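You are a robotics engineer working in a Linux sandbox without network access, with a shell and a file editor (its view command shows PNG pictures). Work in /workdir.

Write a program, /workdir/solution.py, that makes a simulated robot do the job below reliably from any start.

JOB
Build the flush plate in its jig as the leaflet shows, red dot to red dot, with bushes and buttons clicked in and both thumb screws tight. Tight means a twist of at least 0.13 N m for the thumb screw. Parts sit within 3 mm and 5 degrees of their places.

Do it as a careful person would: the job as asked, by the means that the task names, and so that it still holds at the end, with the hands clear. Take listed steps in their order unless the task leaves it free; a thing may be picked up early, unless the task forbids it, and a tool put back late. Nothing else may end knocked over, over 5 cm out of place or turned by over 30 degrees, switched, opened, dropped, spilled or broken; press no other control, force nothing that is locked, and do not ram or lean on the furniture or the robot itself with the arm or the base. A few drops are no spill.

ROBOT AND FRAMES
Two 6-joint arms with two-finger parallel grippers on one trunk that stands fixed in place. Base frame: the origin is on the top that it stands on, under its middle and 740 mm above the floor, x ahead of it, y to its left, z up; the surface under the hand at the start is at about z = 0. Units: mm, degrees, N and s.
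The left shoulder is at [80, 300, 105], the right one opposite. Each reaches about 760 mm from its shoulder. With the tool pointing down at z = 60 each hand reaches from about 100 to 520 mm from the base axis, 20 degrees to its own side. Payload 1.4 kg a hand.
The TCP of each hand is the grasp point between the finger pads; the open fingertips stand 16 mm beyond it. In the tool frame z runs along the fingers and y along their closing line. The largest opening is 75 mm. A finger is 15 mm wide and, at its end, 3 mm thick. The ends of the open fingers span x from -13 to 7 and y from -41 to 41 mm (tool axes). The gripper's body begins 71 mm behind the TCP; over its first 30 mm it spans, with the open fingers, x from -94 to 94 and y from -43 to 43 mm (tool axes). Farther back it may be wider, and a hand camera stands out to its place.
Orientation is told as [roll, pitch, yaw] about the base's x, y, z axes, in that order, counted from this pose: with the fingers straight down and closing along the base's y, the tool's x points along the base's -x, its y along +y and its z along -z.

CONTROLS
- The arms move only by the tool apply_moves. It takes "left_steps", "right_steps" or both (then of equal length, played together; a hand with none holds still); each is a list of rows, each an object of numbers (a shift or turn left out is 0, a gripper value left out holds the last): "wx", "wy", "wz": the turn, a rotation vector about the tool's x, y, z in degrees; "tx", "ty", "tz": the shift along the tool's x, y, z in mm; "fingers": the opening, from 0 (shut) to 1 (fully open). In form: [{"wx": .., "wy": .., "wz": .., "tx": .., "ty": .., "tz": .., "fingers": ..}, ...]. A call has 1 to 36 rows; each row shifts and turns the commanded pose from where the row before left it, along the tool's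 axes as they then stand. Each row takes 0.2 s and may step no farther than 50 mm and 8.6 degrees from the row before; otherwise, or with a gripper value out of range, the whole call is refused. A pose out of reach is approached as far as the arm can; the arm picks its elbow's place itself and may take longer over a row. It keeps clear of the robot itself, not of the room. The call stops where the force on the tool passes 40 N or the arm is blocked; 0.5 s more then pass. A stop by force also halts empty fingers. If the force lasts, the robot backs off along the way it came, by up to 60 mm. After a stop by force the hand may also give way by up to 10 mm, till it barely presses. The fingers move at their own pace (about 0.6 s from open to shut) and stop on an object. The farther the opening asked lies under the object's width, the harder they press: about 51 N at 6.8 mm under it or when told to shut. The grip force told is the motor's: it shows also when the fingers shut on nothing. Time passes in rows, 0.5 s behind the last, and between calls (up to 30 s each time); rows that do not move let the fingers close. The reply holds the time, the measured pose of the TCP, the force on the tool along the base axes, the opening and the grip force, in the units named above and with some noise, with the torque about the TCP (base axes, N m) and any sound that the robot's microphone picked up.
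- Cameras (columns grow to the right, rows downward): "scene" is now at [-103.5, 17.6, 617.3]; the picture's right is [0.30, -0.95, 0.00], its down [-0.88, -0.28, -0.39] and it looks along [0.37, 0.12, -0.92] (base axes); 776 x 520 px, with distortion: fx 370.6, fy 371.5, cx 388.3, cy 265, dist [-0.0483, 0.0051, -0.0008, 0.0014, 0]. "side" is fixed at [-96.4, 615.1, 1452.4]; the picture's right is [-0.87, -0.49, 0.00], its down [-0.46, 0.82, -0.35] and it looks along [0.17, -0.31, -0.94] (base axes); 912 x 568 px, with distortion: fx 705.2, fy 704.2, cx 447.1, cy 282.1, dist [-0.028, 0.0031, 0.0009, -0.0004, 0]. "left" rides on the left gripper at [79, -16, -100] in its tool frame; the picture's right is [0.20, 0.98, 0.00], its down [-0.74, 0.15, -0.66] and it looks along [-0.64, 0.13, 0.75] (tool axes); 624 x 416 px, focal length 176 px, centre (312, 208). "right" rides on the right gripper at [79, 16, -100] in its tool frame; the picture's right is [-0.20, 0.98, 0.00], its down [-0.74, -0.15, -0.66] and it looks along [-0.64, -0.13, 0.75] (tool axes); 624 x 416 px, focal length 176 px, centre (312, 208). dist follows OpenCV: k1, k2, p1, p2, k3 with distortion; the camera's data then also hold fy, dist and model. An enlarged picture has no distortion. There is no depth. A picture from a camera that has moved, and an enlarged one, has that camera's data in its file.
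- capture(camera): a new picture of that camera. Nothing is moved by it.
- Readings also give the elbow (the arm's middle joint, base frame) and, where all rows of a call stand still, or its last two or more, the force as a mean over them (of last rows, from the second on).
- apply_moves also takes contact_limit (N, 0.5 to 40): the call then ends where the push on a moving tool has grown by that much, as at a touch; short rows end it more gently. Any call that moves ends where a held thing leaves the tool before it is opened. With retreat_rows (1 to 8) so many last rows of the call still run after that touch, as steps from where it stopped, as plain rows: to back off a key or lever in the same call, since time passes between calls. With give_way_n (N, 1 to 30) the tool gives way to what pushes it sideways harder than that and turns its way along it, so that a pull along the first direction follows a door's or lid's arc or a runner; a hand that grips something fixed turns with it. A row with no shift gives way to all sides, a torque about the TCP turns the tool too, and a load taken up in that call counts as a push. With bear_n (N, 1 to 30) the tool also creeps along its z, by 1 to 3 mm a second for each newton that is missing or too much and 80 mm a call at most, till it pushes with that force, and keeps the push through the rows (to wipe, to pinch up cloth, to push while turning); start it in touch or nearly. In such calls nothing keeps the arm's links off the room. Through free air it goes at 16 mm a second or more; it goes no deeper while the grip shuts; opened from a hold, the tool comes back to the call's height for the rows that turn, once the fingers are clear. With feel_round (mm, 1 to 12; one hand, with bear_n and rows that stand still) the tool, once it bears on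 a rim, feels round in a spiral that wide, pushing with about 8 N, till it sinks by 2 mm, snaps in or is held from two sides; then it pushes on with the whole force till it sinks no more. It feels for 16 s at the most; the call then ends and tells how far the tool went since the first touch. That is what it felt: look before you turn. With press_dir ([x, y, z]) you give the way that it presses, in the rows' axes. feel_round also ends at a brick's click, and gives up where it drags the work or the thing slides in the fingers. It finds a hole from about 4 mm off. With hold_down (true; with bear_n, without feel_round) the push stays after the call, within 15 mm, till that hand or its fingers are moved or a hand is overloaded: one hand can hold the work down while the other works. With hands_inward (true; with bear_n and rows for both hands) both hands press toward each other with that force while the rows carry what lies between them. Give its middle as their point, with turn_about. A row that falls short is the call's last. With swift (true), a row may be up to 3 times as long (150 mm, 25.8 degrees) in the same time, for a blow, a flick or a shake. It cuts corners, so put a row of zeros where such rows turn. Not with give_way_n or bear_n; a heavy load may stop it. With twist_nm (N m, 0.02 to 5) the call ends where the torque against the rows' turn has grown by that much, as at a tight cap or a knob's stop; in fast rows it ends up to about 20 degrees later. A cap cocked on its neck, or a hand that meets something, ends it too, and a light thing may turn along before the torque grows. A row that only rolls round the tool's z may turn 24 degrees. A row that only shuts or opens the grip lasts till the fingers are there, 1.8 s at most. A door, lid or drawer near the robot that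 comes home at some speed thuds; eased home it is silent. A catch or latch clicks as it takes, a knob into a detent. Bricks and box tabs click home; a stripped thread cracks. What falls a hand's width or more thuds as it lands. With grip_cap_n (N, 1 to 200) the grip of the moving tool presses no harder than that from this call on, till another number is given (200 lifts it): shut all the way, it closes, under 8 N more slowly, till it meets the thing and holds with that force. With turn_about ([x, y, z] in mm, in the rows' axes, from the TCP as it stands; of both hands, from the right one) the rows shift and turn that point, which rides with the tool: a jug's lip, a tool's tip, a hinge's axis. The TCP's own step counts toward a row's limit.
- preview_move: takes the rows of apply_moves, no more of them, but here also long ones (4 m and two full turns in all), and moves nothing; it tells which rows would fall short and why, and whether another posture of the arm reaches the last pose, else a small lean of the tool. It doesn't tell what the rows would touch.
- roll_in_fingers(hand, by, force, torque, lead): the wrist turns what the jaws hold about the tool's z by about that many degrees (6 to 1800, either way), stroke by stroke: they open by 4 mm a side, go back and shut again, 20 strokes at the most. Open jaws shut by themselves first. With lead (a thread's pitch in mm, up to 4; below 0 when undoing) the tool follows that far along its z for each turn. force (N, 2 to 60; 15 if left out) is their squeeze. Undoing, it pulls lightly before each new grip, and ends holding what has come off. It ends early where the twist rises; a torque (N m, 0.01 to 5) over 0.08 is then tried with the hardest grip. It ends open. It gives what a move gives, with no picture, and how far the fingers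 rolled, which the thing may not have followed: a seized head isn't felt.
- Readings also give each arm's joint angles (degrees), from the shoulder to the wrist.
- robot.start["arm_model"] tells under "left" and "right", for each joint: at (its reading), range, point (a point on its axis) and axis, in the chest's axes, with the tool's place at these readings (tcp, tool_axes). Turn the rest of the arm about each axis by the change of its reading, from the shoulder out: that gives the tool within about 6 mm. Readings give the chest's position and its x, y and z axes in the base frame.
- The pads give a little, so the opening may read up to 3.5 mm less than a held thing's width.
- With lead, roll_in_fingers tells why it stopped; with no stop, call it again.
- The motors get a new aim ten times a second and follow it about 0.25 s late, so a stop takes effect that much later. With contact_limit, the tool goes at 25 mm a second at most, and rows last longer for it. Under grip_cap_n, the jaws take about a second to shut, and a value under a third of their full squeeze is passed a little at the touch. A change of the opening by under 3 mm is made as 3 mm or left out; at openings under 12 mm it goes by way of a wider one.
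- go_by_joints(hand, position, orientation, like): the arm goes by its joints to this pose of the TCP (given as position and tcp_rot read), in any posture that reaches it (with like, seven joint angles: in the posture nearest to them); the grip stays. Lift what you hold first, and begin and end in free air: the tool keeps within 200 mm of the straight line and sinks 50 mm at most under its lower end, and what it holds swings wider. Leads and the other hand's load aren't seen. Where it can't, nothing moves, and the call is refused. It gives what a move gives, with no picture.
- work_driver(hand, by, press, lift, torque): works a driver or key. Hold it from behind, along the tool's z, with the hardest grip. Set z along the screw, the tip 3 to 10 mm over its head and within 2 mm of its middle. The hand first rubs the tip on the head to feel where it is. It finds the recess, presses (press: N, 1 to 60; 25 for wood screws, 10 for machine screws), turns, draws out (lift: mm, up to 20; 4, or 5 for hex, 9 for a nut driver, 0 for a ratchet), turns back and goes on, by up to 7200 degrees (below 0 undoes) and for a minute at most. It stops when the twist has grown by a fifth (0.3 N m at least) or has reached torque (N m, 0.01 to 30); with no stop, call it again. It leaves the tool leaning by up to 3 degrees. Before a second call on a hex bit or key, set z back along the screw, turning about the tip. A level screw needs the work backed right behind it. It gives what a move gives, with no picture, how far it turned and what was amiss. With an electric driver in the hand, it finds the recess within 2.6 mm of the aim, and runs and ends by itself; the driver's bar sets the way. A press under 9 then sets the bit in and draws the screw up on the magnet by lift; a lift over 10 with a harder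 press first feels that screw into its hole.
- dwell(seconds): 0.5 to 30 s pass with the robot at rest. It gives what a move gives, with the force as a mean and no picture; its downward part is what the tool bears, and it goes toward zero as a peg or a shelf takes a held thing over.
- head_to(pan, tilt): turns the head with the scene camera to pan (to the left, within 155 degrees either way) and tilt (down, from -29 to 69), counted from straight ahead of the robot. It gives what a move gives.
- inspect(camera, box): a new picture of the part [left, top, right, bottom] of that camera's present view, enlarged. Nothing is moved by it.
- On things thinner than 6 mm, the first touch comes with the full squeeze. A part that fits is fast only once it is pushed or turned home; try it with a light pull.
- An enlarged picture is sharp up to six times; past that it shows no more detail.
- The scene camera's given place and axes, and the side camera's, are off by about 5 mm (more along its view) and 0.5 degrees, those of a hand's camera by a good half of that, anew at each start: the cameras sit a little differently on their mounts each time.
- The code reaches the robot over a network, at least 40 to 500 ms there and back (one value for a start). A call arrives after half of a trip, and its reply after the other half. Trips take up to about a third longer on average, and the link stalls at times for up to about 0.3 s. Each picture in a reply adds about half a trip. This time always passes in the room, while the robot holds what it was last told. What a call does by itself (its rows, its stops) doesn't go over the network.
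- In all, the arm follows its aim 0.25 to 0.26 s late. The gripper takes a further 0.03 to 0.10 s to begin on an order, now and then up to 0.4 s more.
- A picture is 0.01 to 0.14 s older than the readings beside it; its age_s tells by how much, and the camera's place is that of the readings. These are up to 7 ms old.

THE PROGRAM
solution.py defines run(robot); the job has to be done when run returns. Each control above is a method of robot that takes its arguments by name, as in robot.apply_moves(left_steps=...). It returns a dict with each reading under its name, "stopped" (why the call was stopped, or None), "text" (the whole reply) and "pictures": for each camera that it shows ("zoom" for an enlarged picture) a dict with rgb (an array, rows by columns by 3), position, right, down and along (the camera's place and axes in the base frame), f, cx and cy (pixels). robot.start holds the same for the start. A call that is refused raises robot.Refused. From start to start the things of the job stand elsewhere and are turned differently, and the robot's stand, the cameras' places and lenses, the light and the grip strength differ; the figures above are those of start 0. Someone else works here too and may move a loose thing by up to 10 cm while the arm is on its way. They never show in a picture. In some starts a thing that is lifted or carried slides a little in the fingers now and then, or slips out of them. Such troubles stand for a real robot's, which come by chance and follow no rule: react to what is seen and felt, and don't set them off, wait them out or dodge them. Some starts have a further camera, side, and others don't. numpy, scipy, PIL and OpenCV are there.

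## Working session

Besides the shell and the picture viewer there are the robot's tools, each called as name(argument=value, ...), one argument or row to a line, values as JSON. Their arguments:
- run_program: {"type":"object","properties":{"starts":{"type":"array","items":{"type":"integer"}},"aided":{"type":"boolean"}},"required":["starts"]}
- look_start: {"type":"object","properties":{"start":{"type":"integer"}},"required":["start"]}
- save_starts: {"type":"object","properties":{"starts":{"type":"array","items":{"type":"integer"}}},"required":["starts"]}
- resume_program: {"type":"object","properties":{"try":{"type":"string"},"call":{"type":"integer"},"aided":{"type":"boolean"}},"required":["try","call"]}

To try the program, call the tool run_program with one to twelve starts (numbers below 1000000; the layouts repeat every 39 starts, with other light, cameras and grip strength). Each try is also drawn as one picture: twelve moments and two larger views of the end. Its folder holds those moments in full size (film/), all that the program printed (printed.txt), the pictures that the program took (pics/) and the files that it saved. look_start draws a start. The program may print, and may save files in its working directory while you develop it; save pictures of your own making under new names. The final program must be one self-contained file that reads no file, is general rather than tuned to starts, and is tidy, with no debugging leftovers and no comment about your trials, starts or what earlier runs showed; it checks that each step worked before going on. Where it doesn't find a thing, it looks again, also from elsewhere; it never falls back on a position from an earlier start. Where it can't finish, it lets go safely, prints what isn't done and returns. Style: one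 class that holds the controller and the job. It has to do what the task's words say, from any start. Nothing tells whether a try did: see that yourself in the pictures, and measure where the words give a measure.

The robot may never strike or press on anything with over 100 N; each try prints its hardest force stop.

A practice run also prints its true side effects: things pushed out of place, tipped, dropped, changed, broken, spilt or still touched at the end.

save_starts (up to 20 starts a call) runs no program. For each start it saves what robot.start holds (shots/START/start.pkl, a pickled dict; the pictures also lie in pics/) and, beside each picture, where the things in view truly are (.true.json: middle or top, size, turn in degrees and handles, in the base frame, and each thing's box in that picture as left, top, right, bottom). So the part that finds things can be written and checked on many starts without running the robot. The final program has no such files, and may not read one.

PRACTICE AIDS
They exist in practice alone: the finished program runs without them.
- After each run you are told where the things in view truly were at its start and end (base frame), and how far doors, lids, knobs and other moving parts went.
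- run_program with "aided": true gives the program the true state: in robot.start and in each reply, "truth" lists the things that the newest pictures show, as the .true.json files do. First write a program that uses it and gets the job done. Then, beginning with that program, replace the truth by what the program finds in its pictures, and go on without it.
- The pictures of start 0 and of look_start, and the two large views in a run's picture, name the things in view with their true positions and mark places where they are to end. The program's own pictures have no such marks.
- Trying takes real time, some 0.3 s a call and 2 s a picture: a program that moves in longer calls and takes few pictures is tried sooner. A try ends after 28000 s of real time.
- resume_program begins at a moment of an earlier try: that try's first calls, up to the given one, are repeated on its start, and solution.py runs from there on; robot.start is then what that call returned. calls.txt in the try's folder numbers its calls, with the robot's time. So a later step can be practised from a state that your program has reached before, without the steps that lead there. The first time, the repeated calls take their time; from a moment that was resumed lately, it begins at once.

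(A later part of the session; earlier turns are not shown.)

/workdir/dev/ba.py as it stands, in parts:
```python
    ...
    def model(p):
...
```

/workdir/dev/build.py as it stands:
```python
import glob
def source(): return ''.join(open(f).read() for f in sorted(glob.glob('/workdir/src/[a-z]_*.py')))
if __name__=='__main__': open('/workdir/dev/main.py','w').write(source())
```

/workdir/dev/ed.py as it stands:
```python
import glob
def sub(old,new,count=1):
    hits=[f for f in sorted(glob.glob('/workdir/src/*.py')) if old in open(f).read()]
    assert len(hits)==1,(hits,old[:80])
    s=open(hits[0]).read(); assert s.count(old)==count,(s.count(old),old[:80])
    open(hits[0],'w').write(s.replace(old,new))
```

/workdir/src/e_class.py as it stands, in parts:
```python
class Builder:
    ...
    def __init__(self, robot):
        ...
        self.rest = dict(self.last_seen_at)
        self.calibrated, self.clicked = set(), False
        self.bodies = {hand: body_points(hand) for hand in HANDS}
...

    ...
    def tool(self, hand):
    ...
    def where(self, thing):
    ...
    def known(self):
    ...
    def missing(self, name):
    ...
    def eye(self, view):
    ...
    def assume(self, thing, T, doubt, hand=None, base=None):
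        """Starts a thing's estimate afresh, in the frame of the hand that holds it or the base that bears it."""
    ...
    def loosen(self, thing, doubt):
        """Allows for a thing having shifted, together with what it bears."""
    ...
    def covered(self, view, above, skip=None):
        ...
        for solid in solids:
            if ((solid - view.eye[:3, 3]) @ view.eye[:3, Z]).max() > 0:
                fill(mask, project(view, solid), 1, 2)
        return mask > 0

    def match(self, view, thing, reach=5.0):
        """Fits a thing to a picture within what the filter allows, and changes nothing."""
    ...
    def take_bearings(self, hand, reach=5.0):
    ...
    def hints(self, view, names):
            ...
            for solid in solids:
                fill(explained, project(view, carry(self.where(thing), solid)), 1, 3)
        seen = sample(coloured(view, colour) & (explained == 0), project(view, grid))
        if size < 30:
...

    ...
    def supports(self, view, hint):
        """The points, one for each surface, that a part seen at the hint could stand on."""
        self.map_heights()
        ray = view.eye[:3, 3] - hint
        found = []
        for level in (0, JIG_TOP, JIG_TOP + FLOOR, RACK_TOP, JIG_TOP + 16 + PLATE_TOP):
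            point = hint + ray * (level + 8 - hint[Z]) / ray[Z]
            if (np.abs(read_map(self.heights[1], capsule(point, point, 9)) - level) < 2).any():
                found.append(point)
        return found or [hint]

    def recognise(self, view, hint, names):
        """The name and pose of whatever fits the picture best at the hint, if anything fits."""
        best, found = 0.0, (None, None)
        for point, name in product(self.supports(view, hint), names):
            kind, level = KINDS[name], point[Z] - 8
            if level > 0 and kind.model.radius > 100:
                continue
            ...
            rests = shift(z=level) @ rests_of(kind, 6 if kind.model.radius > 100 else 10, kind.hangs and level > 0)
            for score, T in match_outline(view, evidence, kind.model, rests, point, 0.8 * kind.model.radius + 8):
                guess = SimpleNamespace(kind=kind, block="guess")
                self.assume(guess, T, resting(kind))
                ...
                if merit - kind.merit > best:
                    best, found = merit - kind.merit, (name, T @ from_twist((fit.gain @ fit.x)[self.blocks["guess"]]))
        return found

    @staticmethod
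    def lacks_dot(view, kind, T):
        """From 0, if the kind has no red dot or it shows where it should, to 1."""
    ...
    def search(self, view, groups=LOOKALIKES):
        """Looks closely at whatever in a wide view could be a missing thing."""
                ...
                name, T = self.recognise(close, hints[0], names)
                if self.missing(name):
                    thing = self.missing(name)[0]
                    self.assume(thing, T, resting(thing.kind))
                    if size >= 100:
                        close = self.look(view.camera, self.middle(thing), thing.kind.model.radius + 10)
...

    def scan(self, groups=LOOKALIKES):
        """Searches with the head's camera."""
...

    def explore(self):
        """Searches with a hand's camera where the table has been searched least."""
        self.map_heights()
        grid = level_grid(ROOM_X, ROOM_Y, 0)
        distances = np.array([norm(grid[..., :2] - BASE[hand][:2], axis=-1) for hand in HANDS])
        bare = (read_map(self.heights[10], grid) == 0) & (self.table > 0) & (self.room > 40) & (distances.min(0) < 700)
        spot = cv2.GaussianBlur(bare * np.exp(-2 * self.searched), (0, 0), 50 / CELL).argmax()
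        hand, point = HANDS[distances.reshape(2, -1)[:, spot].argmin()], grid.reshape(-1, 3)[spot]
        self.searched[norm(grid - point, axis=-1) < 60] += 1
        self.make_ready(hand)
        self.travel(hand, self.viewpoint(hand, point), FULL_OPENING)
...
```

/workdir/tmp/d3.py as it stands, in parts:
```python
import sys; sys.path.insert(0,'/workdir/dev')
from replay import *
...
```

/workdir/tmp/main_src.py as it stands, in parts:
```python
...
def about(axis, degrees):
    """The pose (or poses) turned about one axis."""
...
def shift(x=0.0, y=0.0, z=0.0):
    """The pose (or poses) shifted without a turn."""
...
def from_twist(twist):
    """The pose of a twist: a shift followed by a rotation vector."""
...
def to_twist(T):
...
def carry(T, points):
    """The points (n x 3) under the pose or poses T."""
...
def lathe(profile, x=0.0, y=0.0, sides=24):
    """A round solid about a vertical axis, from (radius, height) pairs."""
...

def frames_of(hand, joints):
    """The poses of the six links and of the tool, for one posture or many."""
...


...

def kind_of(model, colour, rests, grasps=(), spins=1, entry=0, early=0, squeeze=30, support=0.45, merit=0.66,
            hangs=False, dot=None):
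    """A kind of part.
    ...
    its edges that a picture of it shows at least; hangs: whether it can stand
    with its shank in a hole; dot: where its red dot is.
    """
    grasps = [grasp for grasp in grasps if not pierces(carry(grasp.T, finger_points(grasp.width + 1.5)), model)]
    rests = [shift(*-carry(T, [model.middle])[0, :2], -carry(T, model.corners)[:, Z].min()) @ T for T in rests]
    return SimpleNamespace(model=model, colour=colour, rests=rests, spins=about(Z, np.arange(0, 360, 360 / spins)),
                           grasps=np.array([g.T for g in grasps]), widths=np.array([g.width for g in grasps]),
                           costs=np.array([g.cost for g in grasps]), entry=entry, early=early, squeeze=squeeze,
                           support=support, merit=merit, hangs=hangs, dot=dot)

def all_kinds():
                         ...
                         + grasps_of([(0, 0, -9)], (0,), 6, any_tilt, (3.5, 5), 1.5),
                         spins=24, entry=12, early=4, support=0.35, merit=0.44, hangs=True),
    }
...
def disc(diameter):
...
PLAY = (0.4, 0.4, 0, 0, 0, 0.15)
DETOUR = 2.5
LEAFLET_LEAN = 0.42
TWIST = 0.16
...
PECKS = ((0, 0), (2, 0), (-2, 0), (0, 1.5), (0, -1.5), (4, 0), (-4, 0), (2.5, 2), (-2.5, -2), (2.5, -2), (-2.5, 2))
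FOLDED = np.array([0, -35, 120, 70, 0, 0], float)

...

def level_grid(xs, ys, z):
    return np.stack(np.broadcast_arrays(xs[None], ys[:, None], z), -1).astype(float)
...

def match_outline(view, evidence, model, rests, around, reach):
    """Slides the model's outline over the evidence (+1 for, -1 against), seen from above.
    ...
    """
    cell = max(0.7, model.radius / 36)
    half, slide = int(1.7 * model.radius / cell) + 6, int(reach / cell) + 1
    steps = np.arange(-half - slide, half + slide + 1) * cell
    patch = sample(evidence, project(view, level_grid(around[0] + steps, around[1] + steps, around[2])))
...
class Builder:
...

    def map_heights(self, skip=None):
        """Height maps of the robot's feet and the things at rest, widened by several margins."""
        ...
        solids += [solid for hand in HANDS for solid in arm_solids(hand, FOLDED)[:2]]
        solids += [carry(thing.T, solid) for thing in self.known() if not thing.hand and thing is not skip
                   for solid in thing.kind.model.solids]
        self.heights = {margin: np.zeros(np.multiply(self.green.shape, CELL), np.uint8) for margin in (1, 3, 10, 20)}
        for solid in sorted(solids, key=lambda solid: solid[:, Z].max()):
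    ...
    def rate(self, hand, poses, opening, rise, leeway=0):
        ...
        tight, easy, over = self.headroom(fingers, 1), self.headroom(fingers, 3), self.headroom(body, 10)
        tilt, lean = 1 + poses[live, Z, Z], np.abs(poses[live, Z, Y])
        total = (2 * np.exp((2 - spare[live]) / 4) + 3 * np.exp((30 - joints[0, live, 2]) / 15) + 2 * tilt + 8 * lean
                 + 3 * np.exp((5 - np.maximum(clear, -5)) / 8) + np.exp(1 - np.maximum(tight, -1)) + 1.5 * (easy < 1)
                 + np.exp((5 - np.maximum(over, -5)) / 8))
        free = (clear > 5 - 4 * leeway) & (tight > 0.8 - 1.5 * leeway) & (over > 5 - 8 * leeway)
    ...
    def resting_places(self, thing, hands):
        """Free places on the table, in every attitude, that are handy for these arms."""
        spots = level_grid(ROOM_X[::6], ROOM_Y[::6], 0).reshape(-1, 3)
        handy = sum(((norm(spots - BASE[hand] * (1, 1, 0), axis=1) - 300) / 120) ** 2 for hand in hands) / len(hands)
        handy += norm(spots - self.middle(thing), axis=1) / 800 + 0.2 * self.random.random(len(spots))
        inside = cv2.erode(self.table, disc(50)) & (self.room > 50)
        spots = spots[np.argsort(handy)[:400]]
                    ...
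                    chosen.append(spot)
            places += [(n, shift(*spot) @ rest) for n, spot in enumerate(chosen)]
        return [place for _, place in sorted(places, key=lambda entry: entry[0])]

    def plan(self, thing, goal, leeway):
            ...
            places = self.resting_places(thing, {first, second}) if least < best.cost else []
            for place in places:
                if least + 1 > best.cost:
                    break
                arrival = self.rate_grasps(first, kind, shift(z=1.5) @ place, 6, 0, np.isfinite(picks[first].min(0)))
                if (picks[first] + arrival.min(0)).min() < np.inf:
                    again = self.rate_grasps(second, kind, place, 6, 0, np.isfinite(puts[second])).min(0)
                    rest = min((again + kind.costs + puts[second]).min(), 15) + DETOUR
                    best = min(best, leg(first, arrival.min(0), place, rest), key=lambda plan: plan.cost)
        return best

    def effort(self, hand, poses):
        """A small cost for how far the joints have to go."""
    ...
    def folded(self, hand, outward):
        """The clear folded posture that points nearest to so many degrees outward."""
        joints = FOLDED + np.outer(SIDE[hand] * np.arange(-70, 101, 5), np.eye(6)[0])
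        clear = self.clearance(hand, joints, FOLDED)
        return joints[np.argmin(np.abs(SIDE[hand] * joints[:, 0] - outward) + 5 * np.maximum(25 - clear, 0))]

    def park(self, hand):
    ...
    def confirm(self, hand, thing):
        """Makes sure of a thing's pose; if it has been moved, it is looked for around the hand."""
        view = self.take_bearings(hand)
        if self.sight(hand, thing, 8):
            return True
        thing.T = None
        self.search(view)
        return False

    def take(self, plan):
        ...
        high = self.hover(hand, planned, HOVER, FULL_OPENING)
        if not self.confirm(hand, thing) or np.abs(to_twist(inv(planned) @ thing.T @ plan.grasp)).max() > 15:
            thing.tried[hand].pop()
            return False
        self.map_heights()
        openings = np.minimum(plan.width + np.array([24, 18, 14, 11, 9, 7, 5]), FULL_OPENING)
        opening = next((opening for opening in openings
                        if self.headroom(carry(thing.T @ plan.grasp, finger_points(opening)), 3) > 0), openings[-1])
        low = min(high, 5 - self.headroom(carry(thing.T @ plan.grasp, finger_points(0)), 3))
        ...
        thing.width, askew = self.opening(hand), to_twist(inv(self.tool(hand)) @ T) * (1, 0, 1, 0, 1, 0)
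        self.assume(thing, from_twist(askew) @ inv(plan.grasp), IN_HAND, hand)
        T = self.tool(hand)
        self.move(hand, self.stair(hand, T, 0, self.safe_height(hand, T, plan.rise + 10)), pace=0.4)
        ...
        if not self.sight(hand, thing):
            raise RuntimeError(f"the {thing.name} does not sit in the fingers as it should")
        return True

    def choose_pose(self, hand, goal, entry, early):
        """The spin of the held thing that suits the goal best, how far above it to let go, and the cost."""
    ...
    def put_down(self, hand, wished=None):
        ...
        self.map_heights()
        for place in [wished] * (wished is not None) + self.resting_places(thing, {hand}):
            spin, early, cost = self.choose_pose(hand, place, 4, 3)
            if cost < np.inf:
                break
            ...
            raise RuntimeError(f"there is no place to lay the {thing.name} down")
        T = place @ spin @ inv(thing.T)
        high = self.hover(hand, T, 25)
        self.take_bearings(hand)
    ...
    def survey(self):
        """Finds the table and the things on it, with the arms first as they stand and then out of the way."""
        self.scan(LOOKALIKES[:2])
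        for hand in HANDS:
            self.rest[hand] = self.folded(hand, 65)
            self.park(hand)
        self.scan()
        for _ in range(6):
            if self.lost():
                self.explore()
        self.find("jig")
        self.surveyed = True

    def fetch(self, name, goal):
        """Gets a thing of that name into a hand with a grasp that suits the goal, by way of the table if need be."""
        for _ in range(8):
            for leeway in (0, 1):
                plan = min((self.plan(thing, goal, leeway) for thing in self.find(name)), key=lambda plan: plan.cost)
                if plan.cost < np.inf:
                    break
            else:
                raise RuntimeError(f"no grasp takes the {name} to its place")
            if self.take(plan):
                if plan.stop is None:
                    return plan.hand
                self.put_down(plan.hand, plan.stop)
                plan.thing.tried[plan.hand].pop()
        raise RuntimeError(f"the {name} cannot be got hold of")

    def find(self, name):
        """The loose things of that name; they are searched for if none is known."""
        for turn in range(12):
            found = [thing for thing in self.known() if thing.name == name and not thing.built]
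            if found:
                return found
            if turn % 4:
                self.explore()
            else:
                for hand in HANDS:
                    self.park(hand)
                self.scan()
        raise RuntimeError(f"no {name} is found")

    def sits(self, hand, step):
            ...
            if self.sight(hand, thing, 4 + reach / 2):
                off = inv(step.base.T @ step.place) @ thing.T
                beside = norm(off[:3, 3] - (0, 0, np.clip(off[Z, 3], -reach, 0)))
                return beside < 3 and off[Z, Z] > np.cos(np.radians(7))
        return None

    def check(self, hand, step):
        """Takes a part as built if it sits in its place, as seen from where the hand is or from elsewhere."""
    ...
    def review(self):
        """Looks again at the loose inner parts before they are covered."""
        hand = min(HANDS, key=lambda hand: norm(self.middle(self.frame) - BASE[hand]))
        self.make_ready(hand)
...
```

View /workdir/v/a.png

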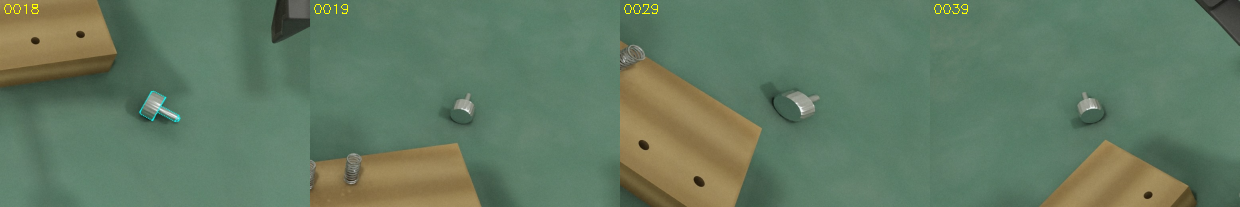

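```bash
cd /workdir; cat > tmp/e2.py <<'E'
import sys; sys.path.insert(0,'/workdir/dev')
from ed import sub
# A: near plane
sub('''            if ((solid - view.eye[:3, 3]) @ view.eye[:3, Z]).max() > 0:
                fill(mask, project(view, solid), 1, 2)
        return mask > 0
''','''            paint(mask, view, solid, 2)
        return mask > 0
''')
sub('''                fill(explained, project(view, carry(self.where(thing), solid)), 1, 3)
''','''                paint(explained, view, carry(self.where(thing), solid), 3)
''')
sub('''def level_grid(xs, ys, z):''','''def paint(mask, view, solid, margin):
    """Marks the pixels that show a solid, of which a part may lie behind the camera."""
    depth = (solid - view.eye[:3, 3]) @ view.eye[:3, Z] - 15
    front, behind = solid[depth > 0], solid[depth <= 0]
    share = depth[depth > 0, None] / (depth[depth > 0, None] - depth[depth <= 0])
    cut = front[:, None] + share[..., None] * (behind - front[:, None])
    if len(front):
        fill(mask, project(view, np.vstack([front, *cut])), 1, margin)


def level_grid(xs, ys, z):''')
# B: parking
sub('''        """The clear folded posture that points nearest to so many degrees outward."""
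        joints = FOLDED + np.outer(SIDE[hand] * np.arange(-70, 101, 5), np.eye(6)[0])
        clear = self.clearance(hand, joints, FOLDED)
        return joints[np.argmin(np.abs(SIDE[hand] * joints[:, 0] - outward) + 5 * np.maximum(25 - clear, 0))]
''','''        """The clear, high posture that points nearest to so many degrees outward; upright if there is room."""
        joints = np.array([FOLDED + (SIDE[hand] * swing, up, -up, 0, 0, 0)
                           for swing, up in product(range(-70, 101, 5), (35, 24, 12, 0))])
        lack = np.maximum(25 - self.clearance(hand, joints, FOLDED), 0)
        return joints[np.argmin(np.abs(SIDE[hand] * joints[:, 0] - outward) - 0.5 * joints[:, 1] + 5 * lack)]
''')
sub('''        self.scan(LOOKALIKES[:2])
        for hand in HANDS:
            self.rest[hand] = self.folded(hand, 65)
            self.park(hand)
        self.scan()
        for _ in range(6):
            if self.lost():
                self.explore()
        self.find("jig")
        self.surveyed = True
''','''        self.scan(LOOKALIKES[:2])
        self.rest = {hand: self.folded(hand, PARKING[0]) for hand in HANDS}
        for turn in range(9):
            if self.lost() or turn == 0:
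                self.look_further(turn)
        self.find("jig")
        self.surveyed = True

    def look_further(self, turn):
        """Searches with the head while the arms point one way or another, and with the hands' cameras."""
        if turn % 9 < len(PARKING):
            for hand in HANDS:
                self.travel(hand, self.folded(hand, PARKING[turn % 9]))
            self.scan()
        else:
            self.explore(turn % 2)
''')
sub('''        for turn in range(12):
            found''','''        for turn in range(20):
            found''')
sub('''            if turn % 4:
                self.explore()
            else:
                for hand in HANDS:
                    self.park(hand)
                self.scan()
''','''            self.look_further(turn)
''')
sub("FOLDED = np.array","PARKING = (62, 5)\nFOLDED = np.array")
# C: supports and duplicates
sub('''    def map_heights(self, skip=None):''','''    def map_heights(self, *skipped):''')
sub("if not thing.hand and thing is not skip\n                   for solid in thing.kind.model.solids]","for solid in thing.kind.model.solids\n                   if not thing.hand and all(thing is not other for other in skipped)]")
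sub('''        self.map_heights()
        ray = view.eye[:3, 3] - hint
''','''        self.map_heights(*[thing for thing in self.things if thing.kind.model.radius < 100])
        ray = view.eye[:3, 3] - hint
''')
sub('''        best, found = 0.0, (None, None)
''','''        best, found, likeness = 0.0, (None, None), 0.0
''')
sub('''            for score, T in match_outline(view, evidence, kind.model, rests, point, 0.8 * kind.model.radius + 8):
''','''            for score, T in match_outline(view, evidence, kind, rests, point):
                likeness = max(likeness, score)
''')
sub('''(fit.gain @ fit.x)[self.blocks["guess"]]))
        return found
''','''(fit.gain @ fit.x)[self.blocks["guess"]]))
        if not best and view.camera == "scene":
            self.suspects.append((likeness, names, hint))
        return found
''')
sub('''                if self.missing(name):
                    thing = self.missing(name)[0]
                    self.assume(thing, T, resting(thing.kind))
''','''                twins = [thing for thing in self.known() if thing.name == name
                         and norm(self.middle(thing) - carry(T, [thing.kind.model.middle])[0]) < 16]
                for thing in (twins or self.missing(name))[:1]:
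                    if thing.built or thing.hand:
                        continue
                    self.assume(thing, T, resting(thing.kind))
''')
sub("self.calibrated, self.clicked = set(), False","self.calibrated, self.clicked, self.suspects = set(), False, []")
sub('''    def explore(self):
        """Searches with a hand's camera where the table has been searched least."""
        self.map_heights()
        grid = level_grid(ROOM_X, ROOM_Y, 0)
        distances = np.array([norm(grid[..., :2] - BASE[hand][:2], axis=-1) for hand in HANDS])
        bare = (read_map(self.heights[10], grid) == 0) & (self.table > 0) & (self.room > 40) & (distances.min(0) < 700)
        spot = cv2.GaussianBlur(bare * np.exp(-2 * self.searched), (0, 0), 50 / CELL).argmax()
        hand, point = HANDS[distances.reshape(2, -1)[:, spot].argmin()], grid.reshape(-1, 3)[spot]
        self.searched[norm(grid - point, axis=-1) < 60] += 1
''','''    def explore(self, anywhere):
        """Searches with a hand's camera where the head saw something unclear, or has seen least."""
        self.map_heights()
        grid = level_grid(ROOM_X, ROOM_Y, 0)
        bare = (read_map(self.heights[10], grid) == 0) & (self.table > 0) & (self.room > 40) & (reach_to(grid) < 700)
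        point = grid.reshape(-1, 3)[cv2.GaussianBlur(bare * np.exp(-2 * self.searched), (0, 0), 40 / CELL).argmax()]
        suspects = [entry for entry in self.suspects if any(map(self.missing, entry[1]))]
        if suspects and not anywhere:
            point = max(suspects, key=lambda entry: entry[0])[2]
        self.suspects = [entry for entry in suspects if norm(entry[2] - point) > 60]
        self.searched[norm(grid - point, axis=-1) < 60] += 1
        hand = nearer_hand(point)
''')
sub("hand = min(HANDS, key=lambda hand: norm(self.middle(self.frame) - BASE[hand]))","hand = nearer_hand(self.middle(self.frame))")
sub('''def frames_of(hand, joints):''','''def nearer_hand(point):
    return "left" if point[Y] > 0 else "right"


def reach_to(points):
    """How far the points lie from the nearer arm's axis."""
    return np.min([norm(points[..., :2] - BASE[hand][:2], axis=-1) for hand in HANDS], 0)


def frames_of(hand, joints):''')
# D: mirror face
sub("def match_outline(view, evidence, model, rests, around, reach):","def match_outline(view, evidence, kind, rests, around):")
sub('''    cell = max(0.7, model.radius / 36)
    half, slide = int(1.7 * model.radius / cell) + 6, int(reach / cell) + 1
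''','''    model = kind.model
    cell = max(0.7, model.radius / 36)
    half, slide = int(1.7 * model.radius / cell) + 6, int((0.8 * model.radius + 8) / cell) + 1
''')
sub('''    found = []
    for rest in rests:
        inside = np.zeros((2 * half + 1,) * 2, np.uint8)
        for solid in model.solids:
            corners = carry(rest, solid)
            fill(inside, (corners[:, :2] - np.outer(corners[:, 2] - around[2], ray[:2] / ray[2])) / cell + half, 1)
        outside = cv2.dilate(inside, rim) - inside
''','''    found = []

    def shadow(corners):
        return (corners[:, :2] - np.outer(corners[:, Z] - around[Z], ray[:2] / ray[Z])) / cell + half

    for rest in rests:
        inside = np.zeros((2 * half + 1,) * 2, np.uint8)
        for solid in model.solids:
            fill(inside, shadow(carry(rest, solid)), 1)
        outside = cv2.dilate(inside, rim) - inside
        if kind.mirror is not None and rest[Z, Z] < 0.5 and rest[:3, Z] @ ray > 0:
            fill(inside, shadow(carry(rest, kind.mirror)), 0)
''')
sub("            hangs=False, dot=None):","            hangs=False, dot=None, mirror=None):")
sub("with its shank in a hole; dot: where its red dot is.","with its shank in a hole; dot: where its red dot is; mirror: its top face,\n    if that mirrors the table when the part lies on its side.")
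sub("support=support, merit=merit, hangs=hangs, dot=dot)","support=support, merit=merit, hangs=hangs, dot=dot, mirror=mirror)")
sub("support=0.35, merit=0.44, hangs=True),","support=0.35, merit=0.47, hangs=True, mirror=lathe([(10, 12)])),")
# F: leaned put-down
sub('''    rests = [shift(*-carry(T, [model.middle])[0, :2], -carry(T, model.corners)[:, Z].min()) @ T for T in rests]
''','''    rests = [set_down(model, T) for T in rests]
''')
sub('''def kind_of(model''','''def set_down(model, T):
    """The pose T, shifted so that the model stands on the origin."""
    return shift(*-carry(T, [model.middle])[0, :2], -carry(T, model.corners)[:, Z].min()) @ T


def kind_of(model''')
sub('''        """Free places on the table, in every attitude, that are handy for these arms."""''','''        """Free places on the table, in every attitude, that are handy for these arms.

        Each is the pose to let go in and the pose that the thing then takes: a
        round part that is let go leaning on its rim falls on its side.
        """''')
sub('''            places += [(n, shift(*spot) @ rest) for n, spot in enumerate(chosen)]
        return [place for _, place in sorted(places, key=lambda entry: entry[0])]
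''','''            drops = [rest]
            if abs(rest[Z, Z]) < 0.5 and self.where(thing)[Z, Z] < -0.5:
                drops = [set_down(thing.kind.model, rest @ about(Y, lean)) for lean in (10, 20)]
            places += [(n, shift(*spot) @ drop, shift(*spot) @ rest) for n, spot in enumerate(chosen) for drop in drops]
        return [place[1:] for place in sorted(places, key=lambda entry: entry[0])]
''')
sub('''            for place in places:
                if least + 1 > best.cost:
                    break
                arrival = self.rate_grasps(first, kind, shift(z=1.5) @ place, 6, 0, np.isfinite(picks[first].min(0)))
                if (picks[first] + arrival.min(0)).min() < np.inf:
                    again = self.rate_grasps(second, kind, place, 6, 0, np.isfinite(puts[second])).min(0)
                    rest = min((again + kind.costs + puts[second]).min(), 15) + DETOUR
                    best = min(best, leg(first, arrival.min(0), place, rest), key=lambda plan: plan.cost)
''','''            for drop, place in places:
                if least + 1 > best.cost:
                    break
                arrival = self.rate_grasps(first, kind, shift(z=1.5) @ drop, 6, leeway, np.isfinite(picks[first].min(0)))
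                if (picks[first] + arrival.min(0)).min() < np.inf:
                    again = self.rate_grasps(second, kind, place, 6, 0, np.isfinite(puts[second])).min(0)
                    rest = min((again + kind.costs + puts[second]).min(), 15 - 8 * min(place[Z, Z], 0)) + DETOUR
                    best = min(best, leg(first, arrival.min(0), (drop, place), rest), key=lambda plan: plan.cost)
''')
sub('''        for place in [wished] * (wished is not None) + self.resting_places(thing, {hand}):
            spin, early, cost = self.choose_pose(hand, place, 4, 3)
''','''        for drop, place in [wished] * (wished is not None) + self.resting_places(thing, {hand}):
            spin, early, cost = self.choose_pose(hand, drop, 4, 3)
''')
sub("        T = place @ spin @ inv(thing.T)\n        high = self.hover(hand, T, 25)","        T = drop @ spin @ inv(thing.T)\n        high = self.hover(hand, T, 25)")
# H: tightness and neighbours
sub('''        tilt, lean = 1 + poses[live, Z, Z], np.abs(poses[live, Z, Y])
''','''        roomy = self.headroom(carry(poses[live], finger_points(opening + 6)[::2]), 3)
        tilt, lean = 1 + poses[live, Z, Z], np.abs(poses[live, Z, Y])
''')
sub('''+ np.exp(1 - np.maximum(tight, -1)) + 1.5 * (easy < 1)
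                 + np.exp((5 - np.maximum(over, -5)) / 8))''','''+ np.exp(1 - np.maximum(tight, -1))
                 + 2 * (easy < 0.5) + 1.2 * (roomy < 0.5) + np.exp((5 - np.maximum(over, -5)) / 8))''')
sub('''        """Makes sure of a thing's pose; if it has been moved, it is looked for around the hand."""
        view = self.take_bearings(hand)
        if self.sight(hand, thing, 8):
            return True
        thing.T = None
        self.search(view)
        return False
''','''        """Makes sure of the poses of a thing and its neighbours; what has been moved is looked for around the hand."""
        view, middle = self.take_bearings(hand), self.middle(thing)
        near = [other for other in self.known() if other is not thing and other is not self.jig
                and not (other.built or other.base)
                and norm(carry(other.T, other.kind.model.edges[:, :3]) - middle, axis=1).min() < 45]
        gone = [other for other in near + [thing]
                if (other is thing or self.match(view, other).seen > 0.6) and not self.sight(hand, other, 8)]
        for other in self.known():
            if any(one is other or one is other.base for one in gone):
                other.T = other.base = None
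        if gone:
            self.search(view)
        return not any(other is thing for other in gone) and thing.T is not None
''')
sub('''        if not self.confirm(hand, thing) or np.abs(to_twist(inv(planned) @ thing.T @ plan.grasp)).max() > 15:
            thing.tried[hand].pop()
            return False
        self.map_heights()
''','''        if not self.confirm(hand, thing) or np.abs(to_twist(inv(planned) @ thing.T @ plan.grasp)).max() > 15:
            thing.tried[hand].pop()
            return False
        self.map_heights()
        if self.rate(hand, (thing.T @ plan.grasp)[None], min(plan.width + 4, FULL_OPENING), plan.rise, 1.5) == np.inf:
            return False
''')
# I: sits
sub('''                off = inv(step.base.T @ step.place) @ thing.T
                beside = norm(off[:3, 3] - (0, 0, np.clip(off[Z, 3], -reach, 0)))
                return beside < 3 and off[Z, Z] > np.cos(np.radians(7))
''','''                off = inv(step.base.T @ step.place) @ thing.T
                beside = off[:3, 3] - (0, 0, np.clip(off[Z, 3], -reach, 0))
                ray = (inv(thing.T) @ self.tool(hand) @ self.brackets[hand])[:3, 3]
                unseen = ray * np.clip(beside @ ray / (ray @ ray), -DEPTH_DOUBT, DEPTH_DOUBT)
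                return norm(beside - unseen) < 2.7 and off[Z, Z] > np.cos(np.radians(7))
''')
sub("DETOUR = 2.5\n","DEPTH_DOUBT = 0.015\nDETOUR = 2.5\n")
# J: shove
sub('''    def effort(self, hand, poses):''','''    def awkwardness(self, points, floor):
        """How badly a thing can be picked up from each of several places, given by points that cover it."""
        middles = points.mean(-2)
        near = np.minimum(reach_to(middles), norm(middles[..., :2], axis=-1) + 20)
        cost = (np.maximum(reach_to(middles) - 450, 0) / 25 + np.maximum(170 - near, 0) / 15
                + np.maximum(130 - read_map(self.room, middles, CELL), 0) / 20
                + sum(3 * (read_map(self.heights[margin], points) > floor + 2).mean(-1) for margin in (10, 20)))
        return np.where((read_map(cv2.erode(self.table, disc(50)), points, CELL) > 0).all(-1), cost, np.inf)

    def plan_shove(self, thing):
        """A hand, and the poses that its shut fingers go between to push a thing to a handier place."""
        points = carry(thing.T, thing.kind.model.edges[::3, :3])
        middle, floor = points.mean(0), max(0.0, round(points[:, Z].min() - 1))
        ways, steps = (self.jig.T @ about(Z, np.arange(0, 360, 5)))[:, :3, X], np.arange(0, 121, 10)
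        moves = ways[:, None, None] * steps[:, None, None]
        self.map_heights()
        with_it = self.heights
        self.map_heights(thing)
        without = self.heights
        core = middle + (points - middle) * (1 - 4 / thing.kind.model.radius)
        hits = (read_map(without[1], core + moves) > floor + 2).mean(-1)
        gains = np.where(np.maximum.accumulate(hits, 1) <= hits[:, :1] + 0.05,
                         self.awkwardness(points + moves, floor) + steps / 100, np.inf)
        gains[:, :2] = np.inf
        turns = np.array([about(Z, heading) @ DOWN @ about(Y, tilt) @ about(X, lean) for heading, tilt, lean
                          in product(range(0, 360, 15), range(-50, 51, 10), range(-60, 61, 12))])
        turns = turns[turns[:, Z, Z] < -0.45] @ shift(z=-FINGER_TIP)
        turns = shift(*middle[:2], floor + 3.5 - carry(turns, finger_points(0))[..., Z].min(1)) @ turns
        best = SimpleNamespace(cost=np.inf, thing=thing)
        for n, hand in product(np.argsort(gains.min(1)), HANDS):
            if gains[n].min() + 1 > best.cost or norm(middle - BASE[hand]) > 760:
                continue
            self.heights, hug = with_it, len(thing.tried[hand]) * self.random.random()
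            behind = read_map(with_it[3], middle - np.outer(np.arange(150), ways[n])) <= floor + 2
            for back in behind.argmax() + np.array([6, 14, 24]):
                starts = shift(*-back * ways[n]) @ turns
                cost = self.rate(hand, starts, 0, 20, 0.7)
                if cost.min() < np.inf:
                    break
            self.heights, starts, cost = without, starts[cost < np.inf], cost[cost < np.inf]
            touch = (read_map(with_it[1], middle + np.outer(np.arange(150) - back + 4, ways[n])) > floor + 2).argmax()
            for step, gain in zip(steps, gains[n]):
                ends = shift(*(touch + step) * ways[n]) @ starts
                cost = np.maximum(cost, self.rate(hand, ends, 0, 6, 0.7))
                if not np.isfinite(cost).any():
                    break
                k = cost.argmin()
                if gain + hug + 0.3 * cost[k] < best.cost:
                    best = SimpleNamespace(cost=gain + hug + 0.3 * cost[k], thing=thing, hand=hand,
                                           start=starts[k], end=ends[k])
        return best

    def effort(self, hand, poses):''')
sub('''    def choose_pose(self, hand, goal, entry, early):''','''    def shove(self, plan):
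        """Pushes a thing along the table with the shut fingers, and looks where it has got to."""
        thing, hand, before = plan.thing, plan.hand, self.middle(plan.thing)
        self.make_ready(hand)
        high = self.hover(hand, plan.start, HOVER, FULL_OPENING)
        if not self.confirm(hand, thing) or norm(self.middle(thing) - before) > 6:
            return
        start, end = shift(*(self.middle(thing) - before) * (1, 1, 0)) @ np.array([plan.start, plan.end])
        self.grip(hand, 0, grip_cap_n=15)
        self.approach(hand, start, min(high, 30), 1.5)
        if not self.lower(hand, start, min(high, 30), 0):
            self.settle(hand, start, 2)
            shares = np.linspace(0, 1, 12)[1:, None]
            path = [self.stair(hand, shift(*offset) @ start, 0, 0)[0] for offset in shares * (end - start)[:3, 3]]
            self.follow(hand, path, pace=0.2, contact_limit=25)
            back = (start - end)[:3, 3]
            self.move(hand, self.stair(hand, shift(*5 * back / norm(back)) @ self.tool(hand), 1, 1)[:1], pace=0.2)
        self.withdraw(hand, 70)
        self.grip(hand, FULL_OPENING)
        self.loosen(self.rack, 2 * np.array(NUDGE))
        thing.T, thing.tried = None, {hand: [] for hand in HANDS}
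        self.search(self.take_bearings(hand))

    def choose_pose(self, hand, goal, entry, early):''')
sub('''        for _ in range(8):
            for leeway in (0, 1):
                plan = min((self.plan(thing, goal, leeway) for thing in self.find(name)), key=lambda plan: plan.cost)
                if plan.cost < np.inf:
                    break
            else:
                raise RuntimeError(f"no grasp takes the {name} to its place")
            if self.take(plan):
''','''        for _ in range(12):
            for leeway in (0, 1):
                plan = min((self.plan(thing, goal, leeway) for thing in self.find(name)), key=lambda plan: plan.cost)
                if plan.cost < np.inf:
                    break
            stuck = plan.cost == np.inf or sum(map(len, plan.thing.tried.values())) > 2
            if stuck and (push := self.plan_shove(plan.thing)).cost < np.inf:
                self.shove(push)
            elif plan.cost == np.inf:
                plan.thing.T = None
                raise RuntimeError(f"no grasp takes the {name} to its place")
            elif self.take(plan):
''')
sub('''        self.assume(thing, from_twist(askew) @ inv(plan.grasp), IN_HAND, hand)
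''','''        self.assume(thing, from_twist(askew) @ inv(plan.grasp), IN_HAND, hand)
''')
sub('''                self.put_down(plan.hand, plan.stop)
                plan.thing.tried[plan.hand].pop()
''','''                self.put_down(plan.hand, plan.stop)
''')
sub('''            raise RuntimeError(f"the {thing.name} does not sit in the fingers as it should")
        return True
''','''            raise RuntimeError(f"the {thing.name} does not sit in the fingers as it should")
        thing.tried = {hand: [] for hand in HANDS}
        return True
''')
sub("self.heights, hug = with_it, len(thing.tried[hand]) * self.random.random()","self.heights, whim = with_it, 0.5 * self.random.random()")
sub("gain + hug + 0.3 * cost[k]","gain + whim + 0.3 * cost[k]",2)
E
python3 tmp/e2.py; grep -n "def loosen" -A8 src/e_class.py | head -3; grep -rn "preview" runs/00*/main*.py runs/0[012]*/printed.txt 2>/dev/null | head -3; grep -ln preview runs/*/calls.txt | head
```

```text
95:    def loosen(self, thing, doubt):
96-        """Allows for a thing having shifted, together with what it bears."""
97-        spread, back = np.zeros((len(self.P), 6)), np.kron(np.eye(2), thing.T[:3, :3].T)
runs/011_start45/calls.txt
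runs/011_start6/calls.txt
runs/011_start84/calls.txt
```

```bash
cd /workdir && wc -l src/* dev/* && cat dev/build.py dev/head.txt && cat src/a_head.py src/b_robot.py src/c_parts.py
```

```text
    148 src/a_head.py
    131 src/b_robot.py
    199 src/c_parts.py
    204 src/d_vision.py
    402 src/e_class.py
    339 src/f_move.py
    450 src/g_job.py
      0 dev/__pycache__
     47 dev/ba.py
      3 dev/build.py
      6 dev/ed.py
    121 dev/ex.py
      3 dev/head.txt
    146 dev/hooks.py
     13 dev/lay.py
      3 dev/lg.sh
     12 dev/mont.py
     58 dev/off.py
     13 dev/p1.py
     11 dev/p2.py
     21 dev/p3.py
     10 dev/p4.py
     68 dev/ref.py
     26 dev/replay.py
     13 dev/t1.py
     10 dev/t10.py
      5 dev/t11.py
     13 dev/t2.py
     15 dev/t3.py
     25 dev/t4.py
     29 dev/t5.py
     28 dev/t6.py
     25 dev/t7.py
     54 dev/t8.py
     29 dev/t9.py
     11 dev/truth.py
    182 dev/vis.py
   2873 totalwc: dev/__pycache__: Is a directory
```

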